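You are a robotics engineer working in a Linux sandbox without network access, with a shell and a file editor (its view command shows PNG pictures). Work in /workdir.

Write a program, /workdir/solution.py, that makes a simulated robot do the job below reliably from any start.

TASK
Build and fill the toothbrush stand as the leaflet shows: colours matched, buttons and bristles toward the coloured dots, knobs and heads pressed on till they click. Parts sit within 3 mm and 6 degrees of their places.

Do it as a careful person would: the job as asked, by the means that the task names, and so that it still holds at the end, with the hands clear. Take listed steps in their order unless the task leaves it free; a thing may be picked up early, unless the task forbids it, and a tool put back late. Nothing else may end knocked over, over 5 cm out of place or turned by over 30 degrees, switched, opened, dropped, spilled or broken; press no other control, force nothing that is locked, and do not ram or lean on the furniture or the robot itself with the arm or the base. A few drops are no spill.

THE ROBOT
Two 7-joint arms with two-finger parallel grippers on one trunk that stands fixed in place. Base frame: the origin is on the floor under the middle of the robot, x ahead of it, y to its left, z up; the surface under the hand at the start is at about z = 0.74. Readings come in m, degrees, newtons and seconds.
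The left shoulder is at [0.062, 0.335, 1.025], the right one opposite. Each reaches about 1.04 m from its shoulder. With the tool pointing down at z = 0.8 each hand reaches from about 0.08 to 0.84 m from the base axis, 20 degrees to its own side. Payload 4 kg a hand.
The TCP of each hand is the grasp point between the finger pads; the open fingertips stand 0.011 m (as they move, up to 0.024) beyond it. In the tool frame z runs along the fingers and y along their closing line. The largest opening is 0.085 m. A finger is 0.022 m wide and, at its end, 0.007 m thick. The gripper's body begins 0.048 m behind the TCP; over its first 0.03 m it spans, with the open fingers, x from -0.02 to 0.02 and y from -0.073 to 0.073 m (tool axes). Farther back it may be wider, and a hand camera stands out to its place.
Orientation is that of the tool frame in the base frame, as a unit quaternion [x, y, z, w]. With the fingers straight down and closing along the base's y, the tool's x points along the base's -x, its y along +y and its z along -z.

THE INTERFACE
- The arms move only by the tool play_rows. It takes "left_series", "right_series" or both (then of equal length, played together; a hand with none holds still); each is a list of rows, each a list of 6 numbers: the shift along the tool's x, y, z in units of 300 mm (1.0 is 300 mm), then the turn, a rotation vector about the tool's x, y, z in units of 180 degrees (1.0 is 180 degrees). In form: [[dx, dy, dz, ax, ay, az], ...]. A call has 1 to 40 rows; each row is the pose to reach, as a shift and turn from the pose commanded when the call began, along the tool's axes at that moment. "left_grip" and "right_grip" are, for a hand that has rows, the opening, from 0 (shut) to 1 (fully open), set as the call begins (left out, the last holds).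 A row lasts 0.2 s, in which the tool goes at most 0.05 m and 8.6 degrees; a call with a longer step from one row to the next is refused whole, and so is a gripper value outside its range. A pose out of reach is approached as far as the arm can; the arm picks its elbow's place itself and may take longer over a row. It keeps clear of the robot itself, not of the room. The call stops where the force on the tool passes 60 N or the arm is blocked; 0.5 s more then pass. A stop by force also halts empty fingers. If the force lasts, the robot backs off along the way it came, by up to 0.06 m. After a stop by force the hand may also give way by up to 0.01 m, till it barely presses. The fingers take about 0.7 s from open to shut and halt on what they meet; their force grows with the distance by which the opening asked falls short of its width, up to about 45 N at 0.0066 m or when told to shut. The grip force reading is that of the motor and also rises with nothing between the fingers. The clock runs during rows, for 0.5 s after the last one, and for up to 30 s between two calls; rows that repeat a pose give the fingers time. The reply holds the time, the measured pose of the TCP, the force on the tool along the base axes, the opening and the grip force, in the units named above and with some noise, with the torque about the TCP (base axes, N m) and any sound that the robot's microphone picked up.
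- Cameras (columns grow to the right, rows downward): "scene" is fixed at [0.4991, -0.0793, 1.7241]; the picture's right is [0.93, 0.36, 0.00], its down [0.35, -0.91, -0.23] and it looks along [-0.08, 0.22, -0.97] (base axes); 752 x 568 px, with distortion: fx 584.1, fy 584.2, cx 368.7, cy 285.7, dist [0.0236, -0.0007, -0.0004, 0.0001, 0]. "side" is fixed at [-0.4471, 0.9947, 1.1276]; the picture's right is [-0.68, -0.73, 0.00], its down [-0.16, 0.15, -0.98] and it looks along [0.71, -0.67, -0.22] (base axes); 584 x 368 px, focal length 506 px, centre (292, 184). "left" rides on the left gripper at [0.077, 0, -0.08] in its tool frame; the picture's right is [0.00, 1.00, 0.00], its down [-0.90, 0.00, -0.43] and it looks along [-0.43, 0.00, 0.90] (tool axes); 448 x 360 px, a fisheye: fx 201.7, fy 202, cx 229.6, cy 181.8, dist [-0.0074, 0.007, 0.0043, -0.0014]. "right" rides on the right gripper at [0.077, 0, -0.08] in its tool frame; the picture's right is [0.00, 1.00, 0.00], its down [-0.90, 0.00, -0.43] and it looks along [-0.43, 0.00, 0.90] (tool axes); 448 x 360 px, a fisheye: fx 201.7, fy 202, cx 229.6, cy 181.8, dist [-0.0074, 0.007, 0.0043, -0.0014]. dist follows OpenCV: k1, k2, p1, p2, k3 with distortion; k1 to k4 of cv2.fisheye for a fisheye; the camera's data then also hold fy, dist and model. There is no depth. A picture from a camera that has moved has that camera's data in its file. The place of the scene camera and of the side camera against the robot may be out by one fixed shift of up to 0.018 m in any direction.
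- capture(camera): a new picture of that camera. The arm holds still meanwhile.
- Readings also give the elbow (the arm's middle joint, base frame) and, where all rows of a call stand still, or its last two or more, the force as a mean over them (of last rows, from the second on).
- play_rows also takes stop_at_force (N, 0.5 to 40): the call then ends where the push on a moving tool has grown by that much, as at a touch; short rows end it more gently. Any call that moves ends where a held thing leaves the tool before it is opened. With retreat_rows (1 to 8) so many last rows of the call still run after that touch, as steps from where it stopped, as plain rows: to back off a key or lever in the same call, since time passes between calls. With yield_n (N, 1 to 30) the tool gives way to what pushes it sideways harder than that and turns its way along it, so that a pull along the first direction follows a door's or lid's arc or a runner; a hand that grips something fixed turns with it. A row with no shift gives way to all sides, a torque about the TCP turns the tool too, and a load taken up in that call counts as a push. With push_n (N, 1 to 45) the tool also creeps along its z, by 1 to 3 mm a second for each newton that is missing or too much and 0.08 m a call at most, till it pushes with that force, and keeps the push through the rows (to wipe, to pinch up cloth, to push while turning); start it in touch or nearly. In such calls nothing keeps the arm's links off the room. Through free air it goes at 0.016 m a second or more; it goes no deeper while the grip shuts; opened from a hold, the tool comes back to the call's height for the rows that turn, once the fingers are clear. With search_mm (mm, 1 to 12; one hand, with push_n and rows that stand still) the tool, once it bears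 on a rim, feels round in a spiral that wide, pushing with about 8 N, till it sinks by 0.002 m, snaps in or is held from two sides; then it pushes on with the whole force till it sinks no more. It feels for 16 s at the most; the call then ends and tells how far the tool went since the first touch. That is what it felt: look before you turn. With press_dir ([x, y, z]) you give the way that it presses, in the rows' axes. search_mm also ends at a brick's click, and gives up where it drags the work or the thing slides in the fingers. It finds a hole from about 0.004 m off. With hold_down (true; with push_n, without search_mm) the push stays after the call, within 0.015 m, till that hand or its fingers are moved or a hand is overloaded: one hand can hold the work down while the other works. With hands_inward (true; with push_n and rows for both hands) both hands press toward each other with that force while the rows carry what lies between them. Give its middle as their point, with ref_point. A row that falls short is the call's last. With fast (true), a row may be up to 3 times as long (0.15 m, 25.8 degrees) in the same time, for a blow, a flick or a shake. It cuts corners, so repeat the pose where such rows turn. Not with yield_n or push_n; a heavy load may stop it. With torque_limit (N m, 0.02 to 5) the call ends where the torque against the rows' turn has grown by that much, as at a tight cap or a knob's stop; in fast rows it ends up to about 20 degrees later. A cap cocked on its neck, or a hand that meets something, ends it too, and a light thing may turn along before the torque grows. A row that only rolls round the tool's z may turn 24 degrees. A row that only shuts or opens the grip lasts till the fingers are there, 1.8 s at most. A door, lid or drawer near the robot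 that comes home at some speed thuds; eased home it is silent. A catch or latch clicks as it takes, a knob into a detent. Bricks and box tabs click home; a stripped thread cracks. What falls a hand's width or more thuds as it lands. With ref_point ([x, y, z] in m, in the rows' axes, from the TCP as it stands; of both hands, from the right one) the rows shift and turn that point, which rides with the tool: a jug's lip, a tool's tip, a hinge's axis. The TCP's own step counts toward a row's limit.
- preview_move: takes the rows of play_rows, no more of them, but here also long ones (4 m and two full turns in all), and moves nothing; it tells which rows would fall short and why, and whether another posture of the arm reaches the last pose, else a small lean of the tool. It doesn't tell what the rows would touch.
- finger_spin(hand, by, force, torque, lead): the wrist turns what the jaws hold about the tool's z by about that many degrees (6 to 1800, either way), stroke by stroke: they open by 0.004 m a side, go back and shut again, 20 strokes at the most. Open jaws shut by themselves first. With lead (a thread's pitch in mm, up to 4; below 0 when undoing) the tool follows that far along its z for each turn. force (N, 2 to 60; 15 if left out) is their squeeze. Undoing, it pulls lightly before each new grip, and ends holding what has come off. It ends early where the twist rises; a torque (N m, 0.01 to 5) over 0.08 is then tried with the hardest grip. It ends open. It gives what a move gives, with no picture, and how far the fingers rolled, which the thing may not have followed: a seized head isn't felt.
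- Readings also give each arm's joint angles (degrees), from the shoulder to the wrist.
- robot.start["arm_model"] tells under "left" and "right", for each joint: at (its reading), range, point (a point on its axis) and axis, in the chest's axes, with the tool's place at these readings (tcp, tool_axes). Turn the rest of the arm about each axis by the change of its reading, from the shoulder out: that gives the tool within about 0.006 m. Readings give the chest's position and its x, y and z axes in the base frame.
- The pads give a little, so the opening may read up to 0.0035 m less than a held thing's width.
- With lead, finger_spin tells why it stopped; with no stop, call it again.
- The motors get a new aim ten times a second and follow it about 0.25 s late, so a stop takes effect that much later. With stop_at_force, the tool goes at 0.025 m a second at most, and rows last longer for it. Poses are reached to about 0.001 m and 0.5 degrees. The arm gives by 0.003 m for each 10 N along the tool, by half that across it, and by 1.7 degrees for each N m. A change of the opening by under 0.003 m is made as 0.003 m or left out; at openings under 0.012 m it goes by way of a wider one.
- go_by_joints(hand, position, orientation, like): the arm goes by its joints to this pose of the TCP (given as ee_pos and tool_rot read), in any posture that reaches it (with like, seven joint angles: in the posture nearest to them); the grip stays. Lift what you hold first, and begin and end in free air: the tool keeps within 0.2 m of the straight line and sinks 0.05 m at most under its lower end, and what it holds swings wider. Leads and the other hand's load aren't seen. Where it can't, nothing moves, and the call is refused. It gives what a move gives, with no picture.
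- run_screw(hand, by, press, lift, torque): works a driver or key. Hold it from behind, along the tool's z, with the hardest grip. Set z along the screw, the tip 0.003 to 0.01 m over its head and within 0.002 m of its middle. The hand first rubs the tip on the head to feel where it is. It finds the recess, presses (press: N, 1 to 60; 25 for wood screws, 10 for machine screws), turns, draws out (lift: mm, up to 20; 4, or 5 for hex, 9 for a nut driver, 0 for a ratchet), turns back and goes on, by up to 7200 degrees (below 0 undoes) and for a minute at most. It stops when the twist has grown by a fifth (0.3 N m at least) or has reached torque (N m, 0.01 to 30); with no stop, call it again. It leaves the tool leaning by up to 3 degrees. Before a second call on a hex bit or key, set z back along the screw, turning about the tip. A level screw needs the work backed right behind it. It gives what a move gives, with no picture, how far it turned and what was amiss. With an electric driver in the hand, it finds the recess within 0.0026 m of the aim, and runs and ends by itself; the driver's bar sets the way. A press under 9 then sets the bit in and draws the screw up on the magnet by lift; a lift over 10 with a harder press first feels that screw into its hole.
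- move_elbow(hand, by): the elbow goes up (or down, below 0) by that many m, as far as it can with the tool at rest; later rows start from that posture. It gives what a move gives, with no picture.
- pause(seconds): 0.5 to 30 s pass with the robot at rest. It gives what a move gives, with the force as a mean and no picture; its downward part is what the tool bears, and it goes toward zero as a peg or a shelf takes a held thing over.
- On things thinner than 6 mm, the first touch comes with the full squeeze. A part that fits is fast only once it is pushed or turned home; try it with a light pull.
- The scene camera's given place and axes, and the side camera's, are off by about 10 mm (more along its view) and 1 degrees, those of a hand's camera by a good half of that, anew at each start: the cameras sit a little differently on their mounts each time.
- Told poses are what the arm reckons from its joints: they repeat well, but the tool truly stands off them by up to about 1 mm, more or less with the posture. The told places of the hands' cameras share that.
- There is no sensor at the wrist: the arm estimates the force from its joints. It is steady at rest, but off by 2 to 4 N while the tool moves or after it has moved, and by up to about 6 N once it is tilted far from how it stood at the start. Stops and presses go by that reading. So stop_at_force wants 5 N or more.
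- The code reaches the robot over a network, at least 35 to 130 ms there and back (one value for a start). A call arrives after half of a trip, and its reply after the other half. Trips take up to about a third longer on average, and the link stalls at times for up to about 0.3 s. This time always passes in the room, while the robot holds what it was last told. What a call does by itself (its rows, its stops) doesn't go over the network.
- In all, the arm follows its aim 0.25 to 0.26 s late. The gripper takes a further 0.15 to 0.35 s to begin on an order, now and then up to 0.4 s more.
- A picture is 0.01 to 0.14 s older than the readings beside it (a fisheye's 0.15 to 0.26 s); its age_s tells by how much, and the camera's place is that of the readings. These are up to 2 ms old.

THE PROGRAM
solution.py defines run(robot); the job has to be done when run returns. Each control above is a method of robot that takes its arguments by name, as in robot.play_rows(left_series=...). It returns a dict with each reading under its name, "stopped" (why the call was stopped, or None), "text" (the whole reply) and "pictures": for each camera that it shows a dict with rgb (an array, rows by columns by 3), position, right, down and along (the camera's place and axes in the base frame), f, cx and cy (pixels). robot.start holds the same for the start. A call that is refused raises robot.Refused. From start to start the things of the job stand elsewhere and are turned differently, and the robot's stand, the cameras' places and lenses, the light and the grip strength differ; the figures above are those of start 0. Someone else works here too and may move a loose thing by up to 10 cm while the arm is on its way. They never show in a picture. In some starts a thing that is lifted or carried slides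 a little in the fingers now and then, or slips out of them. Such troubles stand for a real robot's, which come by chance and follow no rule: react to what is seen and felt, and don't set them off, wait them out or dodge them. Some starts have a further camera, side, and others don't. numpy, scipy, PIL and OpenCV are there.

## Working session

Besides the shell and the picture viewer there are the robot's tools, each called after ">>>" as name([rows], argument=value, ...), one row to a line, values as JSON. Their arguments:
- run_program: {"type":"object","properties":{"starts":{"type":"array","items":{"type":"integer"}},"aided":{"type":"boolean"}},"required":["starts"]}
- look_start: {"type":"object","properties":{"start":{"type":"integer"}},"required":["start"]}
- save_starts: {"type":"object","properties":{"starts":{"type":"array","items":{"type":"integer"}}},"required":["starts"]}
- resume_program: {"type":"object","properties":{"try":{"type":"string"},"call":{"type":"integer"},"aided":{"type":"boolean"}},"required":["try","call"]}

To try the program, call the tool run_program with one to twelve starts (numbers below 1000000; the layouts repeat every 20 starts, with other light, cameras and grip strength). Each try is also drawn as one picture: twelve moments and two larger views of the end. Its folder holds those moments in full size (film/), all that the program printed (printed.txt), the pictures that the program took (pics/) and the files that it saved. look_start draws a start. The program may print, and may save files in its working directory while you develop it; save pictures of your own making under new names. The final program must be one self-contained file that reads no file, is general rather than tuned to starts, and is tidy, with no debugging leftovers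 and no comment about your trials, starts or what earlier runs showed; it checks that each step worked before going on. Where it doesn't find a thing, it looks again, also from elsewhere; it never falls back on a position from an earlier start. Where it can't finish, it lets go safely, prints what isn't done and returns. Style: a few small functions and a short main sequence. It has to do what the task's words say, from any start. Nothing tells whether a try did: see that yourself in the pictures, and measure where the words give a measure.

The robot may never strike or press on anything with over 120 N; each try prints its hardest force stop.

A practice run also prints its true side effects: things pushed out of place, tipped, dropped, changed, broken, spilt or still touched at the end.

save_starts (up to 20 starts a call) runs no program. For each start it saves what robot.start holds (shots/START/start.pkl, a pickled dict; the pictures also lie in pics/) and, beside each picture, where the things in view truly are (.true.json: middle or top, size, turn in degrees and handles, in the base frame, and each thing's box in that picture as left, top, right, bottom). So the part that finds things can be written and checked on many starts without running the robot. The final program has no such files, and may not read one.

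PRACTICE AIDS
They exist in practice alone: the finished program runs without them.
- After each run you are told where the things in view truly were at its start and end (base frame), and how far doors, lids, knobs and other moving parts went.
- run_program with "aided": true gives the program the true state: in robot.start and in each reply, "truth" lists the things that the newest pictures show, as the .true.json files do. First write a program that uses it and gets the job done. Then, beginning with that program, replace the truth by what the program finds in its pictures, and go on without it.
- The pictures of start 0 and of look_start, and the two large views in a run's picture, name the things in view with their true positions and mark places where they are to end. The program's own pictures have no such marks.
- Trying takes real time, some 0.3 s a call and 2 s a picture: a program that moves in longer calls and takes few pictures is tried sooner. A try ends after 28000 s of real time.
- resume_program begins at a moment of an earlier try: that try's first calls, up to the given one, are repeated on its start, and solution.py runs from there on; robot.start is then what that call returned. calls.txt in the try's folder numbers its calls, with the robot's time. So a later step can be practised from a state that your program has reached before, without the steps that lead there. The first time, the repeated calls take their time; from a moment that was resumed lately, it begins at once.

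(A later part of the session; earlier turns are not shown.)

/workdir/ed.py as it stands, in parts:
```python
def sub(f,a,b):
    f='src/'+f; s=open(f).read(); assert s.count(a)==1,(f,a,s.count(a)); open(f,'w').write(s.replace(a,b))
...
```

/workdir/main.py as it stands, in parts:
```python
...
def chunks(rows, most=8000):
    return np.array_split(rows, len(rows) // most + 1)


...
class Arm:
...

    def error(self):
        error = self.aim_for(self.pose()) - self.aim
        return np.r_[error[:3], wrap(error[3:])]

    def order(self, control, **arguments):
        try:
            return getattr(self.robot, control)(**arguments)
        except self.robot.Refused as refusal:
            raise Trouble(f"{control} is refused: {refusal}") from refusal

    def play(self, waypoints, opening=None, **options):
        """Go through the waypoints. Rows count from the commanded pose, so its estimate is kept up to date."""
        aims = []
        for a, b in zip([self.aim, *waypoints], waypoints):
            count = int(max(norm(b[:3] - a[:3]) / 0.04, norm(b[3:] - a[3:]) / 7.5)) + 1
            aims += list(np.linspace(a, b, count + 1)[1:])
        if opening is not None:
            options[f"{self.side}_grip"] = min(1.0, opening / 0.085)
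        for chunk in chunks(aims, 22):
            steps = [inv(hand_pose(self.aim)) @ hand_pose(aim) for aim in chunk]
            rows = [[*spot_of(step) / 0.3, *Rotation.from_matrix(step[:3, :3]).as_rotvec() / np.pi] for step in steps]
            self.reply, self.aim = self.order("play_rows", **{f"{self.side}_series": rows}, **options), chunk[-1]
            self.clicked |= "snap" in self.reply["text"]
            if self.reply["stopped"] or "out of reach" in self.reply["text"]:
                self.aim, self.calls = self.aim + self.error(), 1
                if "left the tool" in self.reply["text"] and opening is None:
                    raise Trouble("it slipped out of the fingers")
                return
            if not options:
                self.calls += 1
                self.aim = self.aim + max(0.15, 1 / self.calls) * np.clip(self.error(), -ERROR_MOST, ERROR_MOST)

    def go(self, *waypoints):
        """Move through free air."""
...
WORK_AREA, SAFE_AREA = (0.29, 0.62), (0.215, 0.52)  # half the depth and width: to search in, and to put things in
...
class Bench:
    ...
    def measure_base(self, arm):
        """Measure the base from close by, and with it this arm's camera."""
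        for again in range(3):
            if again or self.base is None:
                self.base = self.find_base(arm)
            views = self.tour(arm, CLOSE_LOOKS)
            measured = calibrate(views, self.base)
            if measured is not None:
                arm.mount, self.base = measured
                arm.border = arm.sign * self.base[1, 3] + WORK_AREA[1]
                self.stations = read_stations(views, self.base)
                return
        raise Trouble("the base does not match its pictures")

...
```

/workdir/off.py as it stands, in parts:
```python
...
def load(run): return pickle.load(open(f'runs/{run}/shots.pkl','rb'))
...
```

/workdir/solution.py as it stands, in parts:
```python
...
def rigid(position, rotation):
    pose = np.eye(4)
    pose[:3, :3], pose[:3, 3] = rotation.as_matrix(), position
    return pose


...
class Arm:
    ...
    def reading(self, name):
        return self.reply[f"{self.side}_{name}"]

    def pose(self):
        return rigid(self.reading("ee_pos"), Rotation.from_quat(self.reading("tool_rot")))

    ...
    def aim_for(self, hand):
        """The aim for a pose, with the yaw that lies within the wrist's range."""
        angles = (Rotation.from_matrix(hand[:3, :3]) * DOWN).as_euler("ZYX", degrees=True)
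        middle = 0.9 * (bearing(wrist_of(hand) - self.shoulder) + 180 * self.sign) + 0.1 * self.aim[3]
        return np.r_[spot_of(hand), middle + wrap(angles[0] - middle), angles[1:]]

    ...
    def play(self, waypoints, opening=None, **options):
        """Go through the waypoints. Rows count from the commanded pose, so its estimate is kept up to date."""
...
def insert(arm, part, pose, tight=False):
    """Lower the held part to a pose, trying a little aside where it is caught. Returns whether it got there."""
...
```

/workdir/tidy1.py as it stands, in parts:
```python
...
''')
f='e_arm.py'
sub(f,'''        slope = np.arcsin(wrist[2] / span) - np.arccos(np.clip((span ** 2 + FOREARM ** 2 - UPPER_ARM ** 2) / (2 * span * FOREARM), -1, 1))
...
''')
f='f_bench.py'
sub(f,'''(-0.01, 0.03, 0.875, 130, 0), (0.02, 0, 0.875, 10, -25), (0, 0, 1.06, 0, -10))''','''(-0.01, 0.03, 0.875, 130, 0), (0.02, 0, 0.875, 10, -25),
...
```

```bash
cd /workdir && cat dev.py && cat lg && grep -rl "move_elbow" --include=*.py . | head
```

```text
"""Development wrapper: logs calls, fits and pictures of main.py"""
import sys,pickle,time,traceback,numpy as np
import main as M
np.set_printoptions(suppress=True,precision=1,linewidth=220)
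LOG=[];VIEWS=[];EV=[];STATE={'clock':0,'n':0,'truth':None}
def log(*a): LOG.append('%4d %4.0f '%(STATE['n'],STATE['clock'])+' '.join(str(x) for x in a))
def ps(p):
    if p is None: return 'None'
    t=M.Rotation.from_matrix(p[:3,:3]).as_euler('ZYX',degrees=True); return f'{p[:3,3]*1e3}{t}'
def vid(v): return getattr(v,'id',-1)
class Proxy:
    def __init__(s,r): s._r=r; s.start=r.start; s.Refused=r.Refused
    def __getattr__(s,n):
        f=getattr(s._r,n)
        def g(**k):
            try: r=f(**k)
            except s.Refused as e: log('REFUSED',n,e); raise
            STATE['n']+=1; STATE['clock']=r.get('clock',STATE['clock'])
            if n=='capture': STATE['pic']=dict(r['pictures'][k['camera']]); STATE['truth']=r.get('truth')
            else:
                h='left' if 'left_series' in k or k.get('hand')=='left' else 'right' if 'right_series' in k or k.get('hand')=='right' else None
                ex=[x[:110] for x in r['text'].split('\n') if not x.startswith(('left_','right_','chest','clock','head pan')) and 'joints allow' not in x]
                ex=[x.replace('the force on the tool changed by as much as was asked','TOUCH').split('; the comm')[0] for x in ex]
                if h: log('   ',h[0],n[:4],{a:(round(b,3) if np.isscalar(b) else '') for a,b in k.items() if not a.endswith('series') and a not in('hand','position','orientation','like')} or '',np.array(r[h+'_ee_pos'])*1e3,'F',np.array(r[h+'_wrist_force']),'w%.1f g%.0f'%(r[h+'_width']*1e3,r[h+'_grasp_force']),'q3467',np.array(r[h+'_joint angles'])[[2,3,5,6]].round(),ex or '')
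                elif ex: log('    pause',ex)
            return r
        return g
def hook(owner,name,after,before=None):
    if not hasattr(owner,name): return
    f=getattr(owner,name)
    def g(*a,**k):
        if before: before(*a,**k)
        try: r=f(*a,**k)
        except M.Trouble as e:
            if not getattr(e,'seen',0): e.seen=1; log('TROUBLE in',name,e); (name=='approach' and isinstance(e,M.Blocked)) or NOTES.append('%s@%d:%s'%(STATE.get('part'),STATE['n'],str(e)[:22]))
            raise
        if after: after(r,*a,**k)
        return r
    setattr(owner,name,g)
NOTES=[]
def onlook(v,arm): v.id=len(VIEWS); VIEWS.append((arm.side,STATE['pic'],arm.gains,v.hand,arm.reading('width'),STATE['truth'])); log('  view',v.id,arm.side)
def onfit(r,views,outline,guess,spread,pivot=None,**k):
    fr=sys._getframe(2)
    if 'share' in fr.f_locals and fr.f_locals.get('doubt',0)>.1: return
    nm=str(getattr(outline,'__self__','marks'))+'.'+outline.__name__
    piv=guess if pivot is None else pivot; d=M.inv(piv)@r[0]@M.inv(guess)@piv
    EV.append((nm,[vid(v) for v in views],guess,r[0],r[1],sys._getframe(2).f_code.co_name))
    log('  fit',sys._getframe(2).f_code.co_name,nm,[vid(v) for v in views],'sup %.2f'%r[1],'d',d[:3,3]*1e3,M.Rotation.from_matrix(d[:3,:3]).as_rotvec(degrees=True),'->',r[0][:3,3]*1e3,'%.1f'%M.yaw_of(r[0]))
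def onplan(r,b,part,source,goal=None):
    if r is None: return
    else: log('  plan',part,r.arm.side,'grip',r.arm.aim_for(source@r.grip)[3:5].round(),'key',r.yaw,r.lean,'turn %.0f'%r.turn,'tilt',M.tilt_of(source),'>',goal is not None and (M.tilt_of(goal),(goal[:3,3]*1e3).round()))#)
def oninstall(b,part,*a):
    if not part.placed: STATE['part']=str(part); log('=====',part,ps(part.pose))
def onbench(r,b,*a): STATE['bench']=b
hook(M.Arm,'look',onlook); hook(M,'fit_pose',onfit); hook(M.Bench,'plan',onplan); hook(M,'install',None,oninstall); hook(M.Bench,'__init__',onbench)
hook(M,'calibrate',lambda r,*a:r and log('calib',r[0][:3]*1e3,r[0][3:],ps(r[1])))
def oninsert(r,*a):
    k=(STATE['n']-STATE['n0'])//2
    if STATE['feels']>1: NOTES.append('%s@%d:%dpecks'%(STATE.get('part'),STATE['n'],STATE['feels']))
hook(M,'insert',oninsert,lambda *a:STATE.update(n0=STATE['n'],feels=0))
hook(M.Arm,'feel',lambda r,*a:(STATE.update(feels=STATE.get('feels',0)+1),log('  gap %.1f'%(r*1e3))))
BASES={}
hook(M,'calibrate',lambda r,*a:r and BASES.update({('left','right')[len(BASES)%2]:r[1]}))
def onhand(r,view,part):
    hold=part.hold
    d=r@M.inv(hold); piv=M.upright([0,0,part.kind.depth*1e-3]); d=M.inv(piv)@d@piv; a=M.Rotation.from_matrix(d[:3,:3]).as_rotvec(degrees=True)
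    log('  inhand',d[:3,3]*1e3,a); EV.append((str(part)+'.outline',[vid(view)],view.hand@hold,view.hand@r,1,'inhand'))
    if M.norm(d[:3,3])>.003 or M.norm(a[:2])>3: NOTES.append('%s@%d:slid'%(part,STATE['n']))
hook(M,'seen_in_hand',onhand)
for n in ('approach','take','put','click','inspect','move','relocate','seen_in_hand','hover','make_way','set_down'): hook(M,n,None)
hook(M.Bench,'way_out',lambda r,b,part:(log('  wayout',r and (r[0].side,r[0].aim_for(r[1]).round(3)*[1e3,1e3,1e3,1,1,1],r[2]*1e3)),NOTES.append('push' if r else 'nopush')))
hook(M,'set_down',lambda r,b,part,*a:NOTES.append('%s@%d:setdown'%(part,STATE['n'])))
hook(M.Bench,'search',lambda r,b,part,*a:(log('  search',part,ps(r)),NOTES.append('found%s'%(None if r is None else '%s/%d'%((r[:3,3]*1e3).round().astype(int),M.tilt_of(r))))))
SNAP=[]
def snap(b,part,kind,*a):
    import copy
    SNAP.append(dict(n=STATE['n'],kind=kind,k=b.parts.index(part),args=a,parts=copy.deepcopy([(p.pose,p.site,p.placed) for p in b.parts]),base=b.base,leaflet=b.leaflet,racks=b.racks,border=[x.border for x in b.arms]))
hook(M.Bench,'search',None,lambda b,part,views,*a:snap(b,part,'search',[vid(v) for v in views],*a))
hook(M,'make_way',None,lambda b,part:snap(b,part,'way'))
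DROPS=[]
def slipping(arm,rng):
    go=arm.go
    def cut(*w):
        arm.__dict__.pop('go'); P=np.array([arm.aim,*w]); d=np.r_[0,np.cumsum(M.norm(np.diff(P[:,:3],axis=0),axis=1)+1e-6)]
        s=rng.uniform(.045,.1) if rng.random()<.7 else rng.uniform(.1,max(.11,min(.5,d[-1]-.02)))
        at=lambda s:np.array([np.interp(s,d,c) for c in P.T]); e=np.r_[rng.normal(0,.003,2),0,0,rng.normal(0,3),0]
        go(*P[1:][d[1:]<s-.01],at(s)+e); arm.play([at(s+.02)+e],arm.reading('width')+.016); arm.play([at(s+.08)+[0,0,.03,0,0,0]]); arm.grip(0); raise M.Trouble('DROP')
    arm.go=cut
def dropping():
    """practice only: let chosen parts fall on the way, to exercise the recovery"""
    carry=M.carry; rng=np.random.default_rng(int(1e4*abs(STATE['seed'])))
    def c(bench,part,arm,pose):
        first=not getattr(part,'dropped',0); part.dropped=1
        if first and rng.random()<DROPS[0].get(part.name,0):
            slipping(arm,rng)
        return carry(bench,part,arm,pose)
    M.carry=c
    def run(robot):
        b=M.Bench(robot); b.survey()
        for step in M.STEPS:
            parts=[p for p in b.named(*step) if p.name!='head' or any(h.placed and h.colour==p.colour for h in b.named('handle'))]
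            for p in 2*parts: M.install(b,p)
            NOTES.extend('FAILED %s'%p for p in parts if not p.placed)
            if step[0] in('cup','post','rail') and not all(p.placed for p in parts): break
    M.run=run
def run(robot):
    STATE['seed']=robot.start['left_ee_pos'][0]
    if DROPS: dropping()
    t=time.process_time(); M.print=lambda *a:log('PRINT',*a)
    try: M.run(Proxy(robot))
    except Exception: log(traceback.format_exc()); print(traceback.format_exc()[-600:])
    open('log.txt','w').write('\n'.join(LOG)+'\n')
    b=STATE['bench']
    pickle.dump(dict(snap=SNAP,views=VIEWS,ev=EV,mounts={a.side:a.mount for a in b.arms},bases=BASES,parts=[(p.name,p.colour,p.pose,p.placed) for p in b.parts]),open('dev.pkl','wb'))
    print('cpu %.0f clock %.0f placed %d'%(time.process_time()-t,STATE['clock'],sum(p.placed for p in b.parts)),brief())
def tight():
    """practice only: prefer the grips for tight places"""
    for n in M.TIGHT_GRIPS:
        a=M.KINDS[n].grips; M.KINDS[n]=M.KINDS[n]._replace(grips=M.TIGHT_GRIPS[n]); M.TIGHT_GRIPS[n]=tuple(a)
def toppling(names):
    """practice only: lay parts down before they are installed, to exercise the recovery"""
    install,hands=M.install,M.Part.hands; done=set()
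    def lay(b,part,tilt,rng):
        spots=M.grid([.44,0,b.base[2,3]-M.BASE_HEIGHT],(.16,.44),.02); tree=M.cKDTree(b.tops(part)[:,:2]); n=0
        for s in rng.permutation(spots):
            place=M.upright(s)@part.stance(tilt,rng.uniform(0,360))
            if tree.query(part.bulk(place)[:,:2])[0].min()<.03: continue
            n+=1
            if n>25: return log('CANNOT LAY')
            k=len(LOG); ok=b.plan(part,part.pose,place); del LOG[k:]
            if ok: break
        plan=M.approach(b,part,place)
        with M.holding(b,part,plan): M.set_down(b,part,plan.arm,place@M.upright(yaw=plan.turn))
        NOTES[-1:]=['LAID %s %s/%d'%(part,(place[:3,3]*1e3).round().astype(int),tilt)]; log(NOTES[-1])
        b.look_round(part,place[:3,3]); return True
    def inst(b,part):
        rng=np.random.default_rng(STATE['n']+int(1e4*abs(STATE['seed'])))
        if part.name in names and part.name not in done:
            done.add(part.name); STATE['part']=str(part)
            try:
                M.Part.hands=lambda s,p,f:hands(s,p,True)
                try: ok=lay(b,part,90,rng)
                finally: M.Part.hands=hands
                if ok and part.pose is not None and M.tilt_of(part.pose) and rng.random()<.5: lay(b,part,180 if part.name in('cup','knob') else 90,rng)
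            except M.Trouble as e: log('LAYING',e); M.let_go(b.active,part)
            part.tried=[]
        try: install(b,part)
        except M.Trouble:
            if part.name not in('beaker','timer','tube','head','knob'): raise
    M.install=inst
def tipping(names):
    """practice only: tip parts over on a free place before they are installed, to exercise the recovery"""
    install=M.install; done=set()
    def tip(b,part,rng):
        spots=M.grid([.44,0,b.base[2,3]-M.BASE_HEIGHT],(.14,.4),.02); tree=M.cKDTree(b.tops(part)[:,:2]); n=0
        for s in rng.permutation(spots):
            h=rng.uniform(0,360); lying=M.upright(s,h)@M.rigid([0,0,0],M.Rotation.from_euler('y',90,degrees=True))
            if tree.query(part.bulk(lying)[:,:2])[0].min()<.04: continue
            place=M.upright(s+[0,0,.012],h)@M.rigid([0,0,0],M.Rotation.from_euler('y',TIP.get(part.name,25),degrees=True))
            plan=b.plan(part,part.pose)
            for yaw in range(0,360,30):
                p=place@M.upright(yaw=yaw); hand=p@plan.grip
                if hand[2,2]<-.75 and abs(hand[2,1])<.15 and plan.arm.strain(hand,.05,b.tops(part),1.05)<3: break
            else: continue
            break
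        else: return log('CANNOT TIP')
        plan2=M.approach(b,part); p=p@plan.grip@M.inv(plan2.grip) if plan2.arm is plan.arm else None
        if p is None: return log('CANNOT TIP2')
        with M.holding(b,part,plan2):
            arm=plan2.arm; hand=place@M.upright(yaw=yaw)@plan.grip
            arm.travel(M.raised(hand,.03),b.tops(part),M.norm(M.spot_of(part.hold)))
            arm.feel(hand); arm.grip(.07); arm.rise(arm.aim[2]+.04); arm.grip(0); raise M.Trouble('TIPPED %s'%(s*1e3).round())
    def inst(b,part):
        rng=np.random.default_rng(STATE['n']+int(1e4*abs(STATE['seed'])))
        if part.name in names and part.name not in done and (part.name not in('handle','head') or rng.random()<.5):
            done.add(part.name); STATE['part']=str(part); log('===== TIP',part)
            try: tip(b,part,rng)
            except M.Trouble as e: log('TIPPING',e); NOTES.append(str(e)); M.let_go(b.active,part)
            part.tried=[]
        try: install(b,part)
        except M.Trouble:
            if part.name not in('beaker','timer','tube','head','knob'): raise
    M.install=inst
TIP={'beaker':42}

def brief():
    out=[];last=None
    for n in NOTES:
        if '@' in n:
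            p,rest=n.split('@',1); k,msg=rest.split(':',1)
            n=(msg if p==last else '| %s@%s:%s'%(p,k,msg)); last=p
        n=' '.join(n.split()).replace('found','').replace('[ ','[')
        if n not in out[-2:] or n=='setdown': out.append(n)
    return ' '.join(out)[:1500]

def gallery(names,build=()):
    """practice only: let parts fall on their way and record the pictures of the search, without recovery"""
    def run(robot):
        b=M.Bench(robot); b.survey(); left=dict(names)
        for part in b.parts:
            if part.name in build: M.install(b,part)
            rng=np.random.default_rng(STATE['n']+int(1e4*abs(STATE['seed'])))
            if left.get(part.name,0)<=0: continue
            left[part.name]-=1; STATE['part']=str(part); log('===== DROP',part)
            try:
                plan=M.approach(b,part); arm=plan.arm
                with M.holding(b,part,plan):
                    slipping(arm,rng); M.put(b,part,plan)
            except M.Trouble as e:
                log('PRINT',e); b.active.__dict__.pop('go',None); NOTES[:]=[n for n in NOTES if 'DROP' not in n]
                if M.norm(b.active.reading('joint angles')[2])>45: b.active.park()
    M.run=run

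def laying(name,tilts):
    """practice only: lay a part down in several ways and record the pictures of the search"""
    def run(robot):
        b=M.Bench(robot); b.survey(); rng=np.random.default_rng(int(1e4*abs(STATE['seed'])))
        spots=M.grid([.44,0,b.table()],(.16,.44),.02)
        for part in b.named(name):
            STATE['part']=str(part)
            for tilt in tilts:
                tree=M.cKDTree(b.tops(part)[:,:2]); n=0; hands=M.Part.grips
                M.Part.grips=lambda s,f:hands(s,True)
                try:
                    for s in rng.permutation(spots):
                        place=M.upright(s)@part.stance(tilt,rng.uniform(0,360))
                        if tree.query(part.bulk(place)[:,:2])[0].min()<.025: continue
                        n+=1
                        if n>25 or b.plan(part,part.pose,place): break
                    if n>25: log('CANNOT'); continue
                    plan=M.approach(b,part,place)
                    with M.holding(b,part,plan): M.set_down(b,part,plan.arm,place@M.upright(yaw=plan.turn))
                    NOTES[-1:]=['LAID %s/%d'%((place[:3,3]*1e3).round().astype(int),tilt)]; log(NOTES[-1]); k=len(SNAP)
                    b.look_round(part,place[:3,3]+np.r_[rng.normal(0,.03,2),0])
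                    for s in SNAP[k:]: s['true']=place
                    if part.pose is None or part.pose[:3,2]@place[:3,2]<.9:
                        NOTES.append('WRONG'); mid=M.apply(place,np.array([0,0,.01])); T=[np.array(t['centre']) for t in STATE['truth'] if name in t['name']]
                        d=min(T,key=lambda t:M.norm(t-mid))-mid if T else np.zeros(3); part.pose=M.upright(d*[1,1,0])@place
                except M.Trouble as e: log('LAYING',e); M.let_go(b.active,part); break
                finally: M.Part.grips=hands
                part.tried=[]
    M.run=run
#!/bin/bash
# lg RUN FROM TO [all]
awk -v a=$2 -v b=$3 '$1>=a && $1<=b' runs/$1/log.txt | if [ -z "$4" ]; then grep -v '^ *[0-9]* *[0-9]*     [lr] play  ' | grep -v 'fit locate'; else cat; fi | sed 's/  */ /g' | cut -c1-210
```

```bash
cd /workdir && cat > probe.py <<'E'
import sys; sys.path.insert(0,'/workdir')
import numpy as np, main as M
np.set_printoptions(suppress=True,precision=1,linewidth=200)
def run(robot):
    arm=M.Arm(robot,'right')
    def show(t):
        r=arm.reply; ex=[x[:150] for x in r['text'].split('\n') if not x.startswith(('left_','right_','chest','clock')) and 'joints allow' not in x]
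        a=arm.aim_for(arm.pose())
        print(t,r['clock'],a[:3]*1e3,a[3:],'elbow',np.array(arm.reading('elbow'))*1e3,np.array(arm.reading('joint angles')).round(),ex)
    show('start')
    arm.reply=robot.move_elbow(hand='right',by=0.3); show('up')
    arm.reply=robot.move_elbow(hand='right',by=0.3); show('up again')
    arm.play([arm.aim]); show('still')
    start=arm.aim.copy()
    end=arm.aim_for(M.rigid([0.3748,-0.2585,0.909],M.Rotation.from_quat([0.435,0.834,0.145,-0.307])))
    for s in (.25,.5,.75,1,1.25):
        arm.play([start+s*(end-start)]); show('s %.2f'%s)
        if arm.reading('elbow')[1]<-.47: arm.reply=robot.move_elbow(hand='right',by=0.3); show('up')
    arm.reply=robot.move_elbow(hand='right',by=0.3); show('up')
    for dz in (-.05,-.05,.05,.05,.05,.05):
        arm.play([arm.aim+[0,0,dz,0,0,0]]); show('dz')
E
cp probe.py solution.py
```

```text
(no output)
```

>>> resume_program(try="048_start160", call=459)

```text
start 160: the program ran to its end; ended at 795 s after 16 calls; force stops 0; side effects: tb knob1 is still touched; picture: runs/051_start160/film.png
truly, at the start (base frame, m): square post middle [0.405, -0.059, 0.796], turned -90.0 degrees; square post middle [0.405, -0.121, 0.796], turned -90.0 degrees; brush rail middle [0.301, 0.118, 0.745], turned -85.0 degrees; blue drip cup middle [0.549, 0.169, 0.751], turned 57.0 degrees; blue toothbrush handle middle [0.5, 0.413, 0.824], turned -78.0 degrees; green drip cup middle [0.572, 0.322, 0.751], turned -92.0 degrees; green toothbrush handle middle [0.5, 0.529, 0.824], turned -115.0 degrees; red drip cup middle [0.274, 0.52, 0.751], turned -83.0 degrees; red toothbrush handle middle [0.5, 0.355, 0.824], turned -60.0 degrees; purple drip cup middle [0.355, 0.447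, 0.751], turned 120.0 degrees; purple toothbrush handle middle [0.5, 0.471, 0.824], turned -98.0 degrees; rinsing beaker middle [0.29, 0.356, 0.776], turned 15.0 degrees; mint toothpaste middle [0.564, 0.04, 0.795], turned -20.0 degrees; sand timer middle [0.289, -0.158, 0.78], turned 139.0 degrees; post knob middle [0.567, -0.126, 0.75], turned -75.0 degrees; post knob middle [0.293, -0.093, 0.75], turned 110.0 degrees
truly, at the end (base frame, m): square post middle [0.454, 0.278, 0.8], turned -90.0 degrees; square post middle [0.454, 0.022, 0.8], turned -180.0 degrees; brush rail middle [0.454, 0.15, 0.835], turned -90.0 degrees; blue drip cup middle [0.454, 0.227, 0.759], turned 57.0 degrees; blue toothbrush handle middle [0.5, 0.413, 0.824], turned -78.0 degrees; green drip cup middle [0.453, 0.177, 0.759], turned -137.0 degrees; green toothbrush handle middle [0.5, 0.529, 0.824], turned -115.0 degrees; red drip cup middle [0.454, 0.124, 0.759], turned -83.0 degrees; red toothbrush handle middle [0.5, 0.355, 0.824], turned -60.0 degrees; purple drip cup middle [0.454, 0.071, 0.759], turned 150.0 degrees; purple toothbrush handle middle [0.5, 0.471, 0.824], turned -98.0 degrees; rinsing beaker middle [0.29, 0.356, 0.776], turned 15.0 degrees; mint toothpaste middle [0.564, 0.04, 0.795], turned -20.0 degrees; sand timer middle [0.289, -0.158, 0.78], turned 139.0 degrees; post knob middle [0.454, 0.022, 0.851], turned -92.0 degrees; post knob middle [0.357, -0.231, 0.996], turned 49.0 degrees
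start 778.4 [ 400.8 -302.4  902. ] [-47.9   5.3 -10.1] elbow [ 245. -422. 1391.] [-24.  30. -43. 107.  22.  64. 104.] []
up 780.0 [ 400.6 -301.8  901.3] [-47.9   5.1 -10.3] elbow [ 233.1 -367.1 1406.9] [-10.  25. -22. 107.  12.  61. 115.] ['right hand out of reach, approached as far as the arm can: row 1']
up again 780.9 [ 400.7 -301.8  901.3] [-47.9   5.1 -10.3] elbow [ 233.1 -367.1 1406.9] [-10.  25. -22. 107.  12.  61. 115.] ['right hand out of reach, approached as far as the arm can: row 1']
still 781.6 [ 400.7 -301.8  901.3] [-47.9   5.1 -10.3] elbow [ 233.1 -367.1 1406.9] [-10.  25. -22. 107.  12.  61. 115.] []
s 0.25 782.6 [ 395.  -290.8  903.9] [-49.9  13.8  -8.1] elbow [ 242.  -389.3 1399.9] [-16.  27. -25. 105.   4.  64. 121.] []
s 0.50 783.5 [ 387.5 -279.4  905.5] [-51.7  22.3  -6.3] elbow [ 251.9 -411.1 1390.2] [-21.  30. -26. 104.  -2.  67. 126.] []
s 0.75 784.5 [ 381.4 -269.8  907.2] [-54.1  31.2  -4.1] elbow [ 262.  -438.1 1377.9] [-26.  33. -28. 103.  -8.  69. 131.] []
s 1.00 785.5 [ 374.8 -259.3  908.8] [-55.8  39.5  -1.9] elbow [ 271.  -460.2 1365.1] [-30.  36. -28. 104. -14.  71. 136.] []
s 1.25 786.4 [ 368.1 -248.1  910.9] [-57.7  48.2   0.4] elbow [ 278.8 -488.9 1347. ] [-35.  40. -30. 105. -19.  72. 139.] []
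up 788.0 [ 368.2 -247.8  910.5] [-57.8  48.3   0.3] elbow [ 294. -423. 1362.] [-20.  37.  -8. 105. -28.  77. 151.] ['right hand out of reach, approached as far as the arm can: row 1']
up 788.8 [ 368.4 -248.   910.3] [-57.8  48.3   0.3] elbow [ 293.9 -424.1 1361.1] [-20.  37.  -8. 105. -28.  77. 151.] ['right hand out of reach, approached as far as the arm can: row 1']
dz 789.9 [ 368.2 -247.6  861. ] [-57.8  48.4   0.4] elbow [ 325.2 -436.  1334. ] [-21.  43.  -8. 107. -28.  70. 154.] []
dz 790.9 [ 368.1 -247.8  810.7] [-57.8  48.4   0.4] elbow [ 356.1 -445.1 1300.9] [-20.  49.  -8. 107. -29.  65. 158.] []
dz 791.9 [ 368.2 -248.1  861.2] [-57.9  48.2   0.3] elbow [ 324.  -436.1 1334.8] [-21.  43.  -8. 107. -28.  70. 154.] []
dz 792.8 [ 368.1 -248.5  911.5] [-57.9  48.2   0.3] elbow [ 294.  -423.2 1362.1] [-20.  37.  -8. 105. -28.  77. 151.] []
dz 793.8 [ 368.2 -248.1  960.5] [-57.8  48.3   0.3] elbow [ 264.  -413.8 1383.3] [-21.  32.  -8. 102. -28.  84. 147.] []
dz 794.8 [ 367.7 -248.2 1011.1] [-57.8  48.3   0.3] elbow [ 236.  -405.  1399.3] [-21.  27.  -9.  99. -29.  91. 143.] []
```

```bash
cd /workdir && cp main.py solution.py
```

```text
(no output)
```

```bash
cd /workdir && python - <<'E'
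from ed import *
sub('e_arm.py','''    def error(self):
''','''    def elbow_room(self):
        """How far the elbow may still swing to the arm's own side, where a wall may be."""
        return self.border + 0.045 - self.sign * self.reading("elbow")[1]

    def error(self):
''')
sub('e_arm.py','''        for chunk in chunks(aims, 22):
''','''        while aims:
            count = 22 if options else int(np.clip(self.elbow_room() / 0.025, 2, 22))
            chunk, aims = aims[:count], aims[count:]
''')
sub('e_arm.py','''            if not options:
                self.calls += 1
''','''            if not options:
                if self.elbow_room() < 0.065:
                    self.reply, self.calls = self.order("move_elbow", hand=self.side, by=0.3), 0
                self.calls += 1
''')
sub('f_bench.py','''                arm.border = arm.sign * self.base[1, 3] + WORK_AREA[1]
''','''                for each in self.arms:
                    each.border = each.sign * self.base[1, 3] + WORK_AREA[1]
''')
E
python build.py; grep -n "def chunks" -A3 main.py; grep -n "chunks(" main.py
cat > ends.py <<'E'
import sys,glob,os,cv2,numpy as np
ims=[]
for r in sorted(glob.glob(f'runs/{sys.argv[1]}_start*')):
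    im=cv2.imread(r+'/film.png')[600:,:]
    fs=sorted(glob.glob(r+'/pics/*_left.png')+glob.glob(r+'/pics/*_right.png'),key=lambda f:int(os.path.basename(f).split('_')[0]))
    im=cv2.imread(fs[-1]); cv2.putText(im,r[-8:],(5,20),0,.7,(0,255,255),2); ims.append(im)
while len(ims)%4: ims.append(0*ims[0])
cv2.imwrite('v/ends.png',np.vstack([np.hstack(ims[k:k+4]) for k in range(0,len(ims),4)]))
E
python ends.py 048
```

```text
98:def chunks(rows, most=8000):
99-    return np.array_split(rows, len(rows) // most + 1)
100-
101-
98:def chunks(rows, most=8000):
221:                             for chunk in chunks(poses)])
1321:    merits = np.concatenate([agreement(view, outline, chunk) + colour(chunk) for chunk in chunks(poses)]) - 0.5 * doubts
```

View /workdir/v/ends.png

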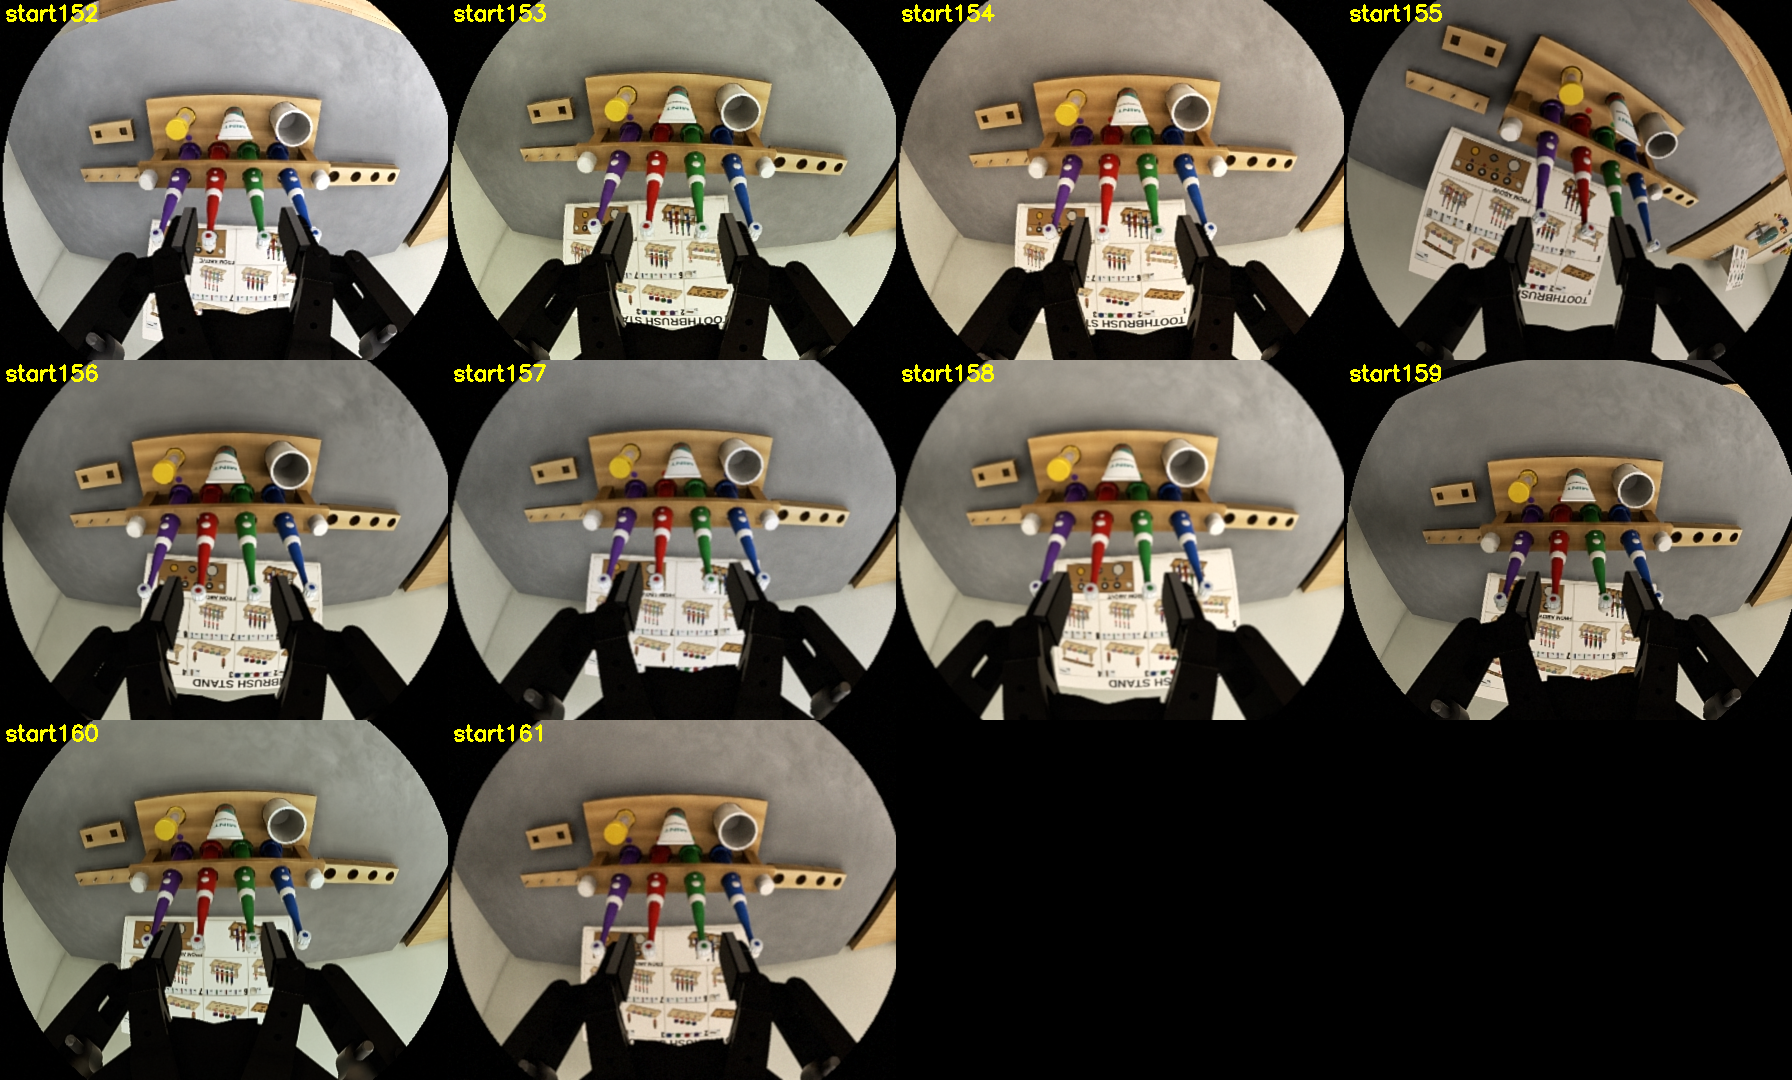

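View /workdir/runs/048_start159/film.png

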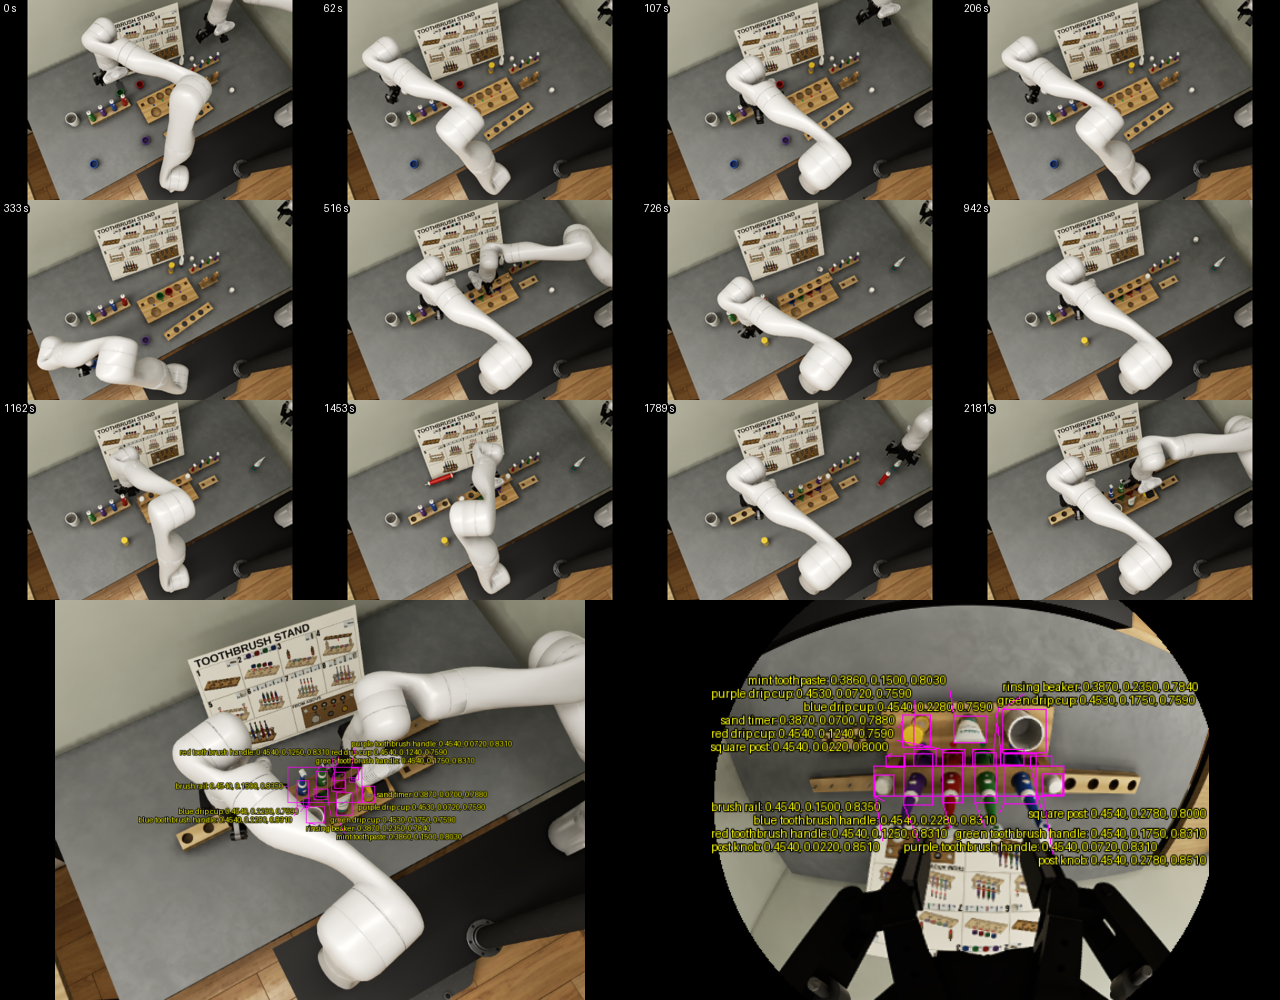

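```bash
cd /workdir && cat > cams.py <<'E'
import json,glob,os,sys
r,lo,hi=sys.argv[1],float(sys.argv[2]),float(sys.argv[3])
fs=[f for f in sorted(glob.glob(f'runs/{r}/pics/*.json'),key=lambda f:int(os.path.basename(f).split('_')[0])) if 'true' not in f and not os.path.basename(f).startswith('000')]
caps=[l.split() for l in open(f'runs/{r}/calls.txt') if 'capture' in l]
for f,c in zip(fs,caps):
    d=json.load(open(f))
    if lo<float(c[1])<hi: print(c[0],c[1],os.path.basename(f),[round(x,3) for x in d['position']],[round(x,2) for x in d['along']])
E
python cams.py 048_start159 1130 1800
```

```text
644 1132.4 698_left.json [0.559, 0.316, 0.851] [-0.0, -0.43, -0.9]
648 1137.7 702_left.json [0.451, 0.354, 1.005] [-0.0, -0.43, -0.9]
667 1158.2 721_left.json [0.452, 0.354, 1.027] [0.0, -0.43, -0.9]
672 1168.0 727_left.json [0.459, 0.288, 1.027] [0.21, 0.37, -0.9]
678 1177.0 733_left.json [0.45, 0.293, 0.946] [0.27, 0.33, -0.9]
685 1185.0 740_left.json [0.424, 0.147, 1.139] [0.16, 0.4, -0.9]
688 1190.7 743_left.json [0.68, 0.319, 1.139] [-0.43, 0.01, -0.9]
691 1196.4 746_left.json [0.431, 0.499, 1.139] [0.14, -0.41, -0.9]
696 1202.5 751_left.json [0.662, 0.445, 1.033] [-0.08, -0.42, -0.9]
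699 1207.7 754_left.json [0.747, 0.255, 1.105] [-0.37, 0.22, -0.9]
702 1213.0 757_left.json [0.554, 0.224, 1.019] [0.28, 0.32, -0.9]
746 1414.0 804_left.json [0.465, 0.598, 1.028] [0.19, -0.39, -0.9]
752 1422.7 810_left.json [0.468, 0.599, 0.946] [0.17, -0.39, -0.9]
756 1429.0 814_left.json [0.395, 0.226, 1.085] [0.33, -0.28, -0.9]
765 1453.2 824_left.json [0.346, 0.175, 1.036] [0.43, -0.0, -0.9]
769 1458.2 828_left.json [0.459, 0.364, 1.037] [0.19, 0.23, -0.95]
775 1466.9 834_left.json [0.463, 0.361, 0.957] [0.17, 0.25, -0.95]
779 1472.6 838_left.json [0.406, 0.187, 1.094] [0.22, 0.19, -0.96]
786 1487.6 845_left.json [0.346, 0.227, 1.035] [0.43, -0.0, -0.9]
792 1501.6 851_left.json [0.421, 0.479, 1.027] [0.43, -0.05, -0.9]
798 1510.3 857_left.json [0.422, 0.482, 0.946] [0.43, -0.06, -0.9]
804 1525.2 863_left.json [0.377, 0.071, 1.084] [0.43, 0.0, -0.9]
811 1538.9 871_left.json [0.345, 0.072, 1.034] [0.43, -0.0, -0.9]
842 1684.0 903_left.json [0.638, 0.303, 1.14] [0.04, 0.43, -0.9]
845 1689.3 906_left.json [0.737, 0.512, 1.14] [-0.42, -0.11, -0.9]
848 1694.5 909_left.json [0.547, 0.643, 1.14] [0.25, -0.35, -0.9]
853 1701.0 915_left.json [0.634, 0.612, 1.02] [0.03, -0.43, -0.9]
856 1706.2 918_left.json [0.767, 0.453, 1.02] [-0.41, 0.11, -0.9]
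859 1711.5 921_left.json [0.59, 0.37, 1.019] [0.18, 0.39, -0.9]
864 1725.7 926_left.json [0.648, 0.633, 0.911] [0.05, -0.92, -0.4]
875 1750.6 937_left.json [0.332, -0.211, 1.097] [-0.2, -0.37, -0.91]
886 1773.2 948_right.json [0.2, -0.096, 1.139] [0.28, -0.33, -0.9]
889 1778.8 951_right.json [0.495, -0.178, 1.14] [-0.4, -0.14, -0.9]
892 1784.5 954_right.json [0.317, -0.427, 1.14] [0.01, 0.43, -0.91]
897 1790.0 960_right.json [0.381, -0.35, 1.022] [-0.21, 0.38, -0.9]
900 1795.3 963_right.json [0.402, -0.142, 1.023] [-0.28, -0.33, -0.9]
```

```bash
cd /workdir && python - <<'E'
import cv2,numpy as np
ims=[cv2.imread(f'runs/048_start159/pics/{n}_left.png') for n in (751,754,757,915,918,921)]
cv2.imwrite('v/a.png',np.vstack([np.hstack(ims[:3]),np.hstack(ims[3:])]))
E
grep -n "def on_leaflet" -B3 -A12 main.py
```

```text
431-    return (x[:6], upright(x[6:9], x[9])) if support > 0.5 else None
432-
433-
434:def on_leaflet(share, y):
435-    """The point of the leaning leaflet at that share of its height, in mm from the middle of its foot."""
436-    return 159 * share, y, 6 + 256 * share
437-
438-
439-def find_leaflet(views, base):
440-    """The pose of the leaflet's foot, or None where none stands behind the base."""
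441-    probes = [("white", on_leaflet(0.05, y), (-16, y, 0)) for y in np.linspace(-190, 190, 6)]
442-    probes += [("white", on_leaflet(share, 198 * side), on_leaflet(share, 226 * side))
443-               for share in (0.1, 0.3, 0.5, 0.7) for side in (-1, 1)]
444-    spots = grid([*spot_of(base)[:2] + [0.27, 0], TABLE], (0.15, 0.35), 0.01)
445-    poses = best_poses(views, probes, spots, [upright(yaw=yaw) for yaw in range(-40, 41, 4)], False)
446-    edges = np.vstack([line(on_leaflet(0, -210), on_leaflet(0, 210), 16)]
```

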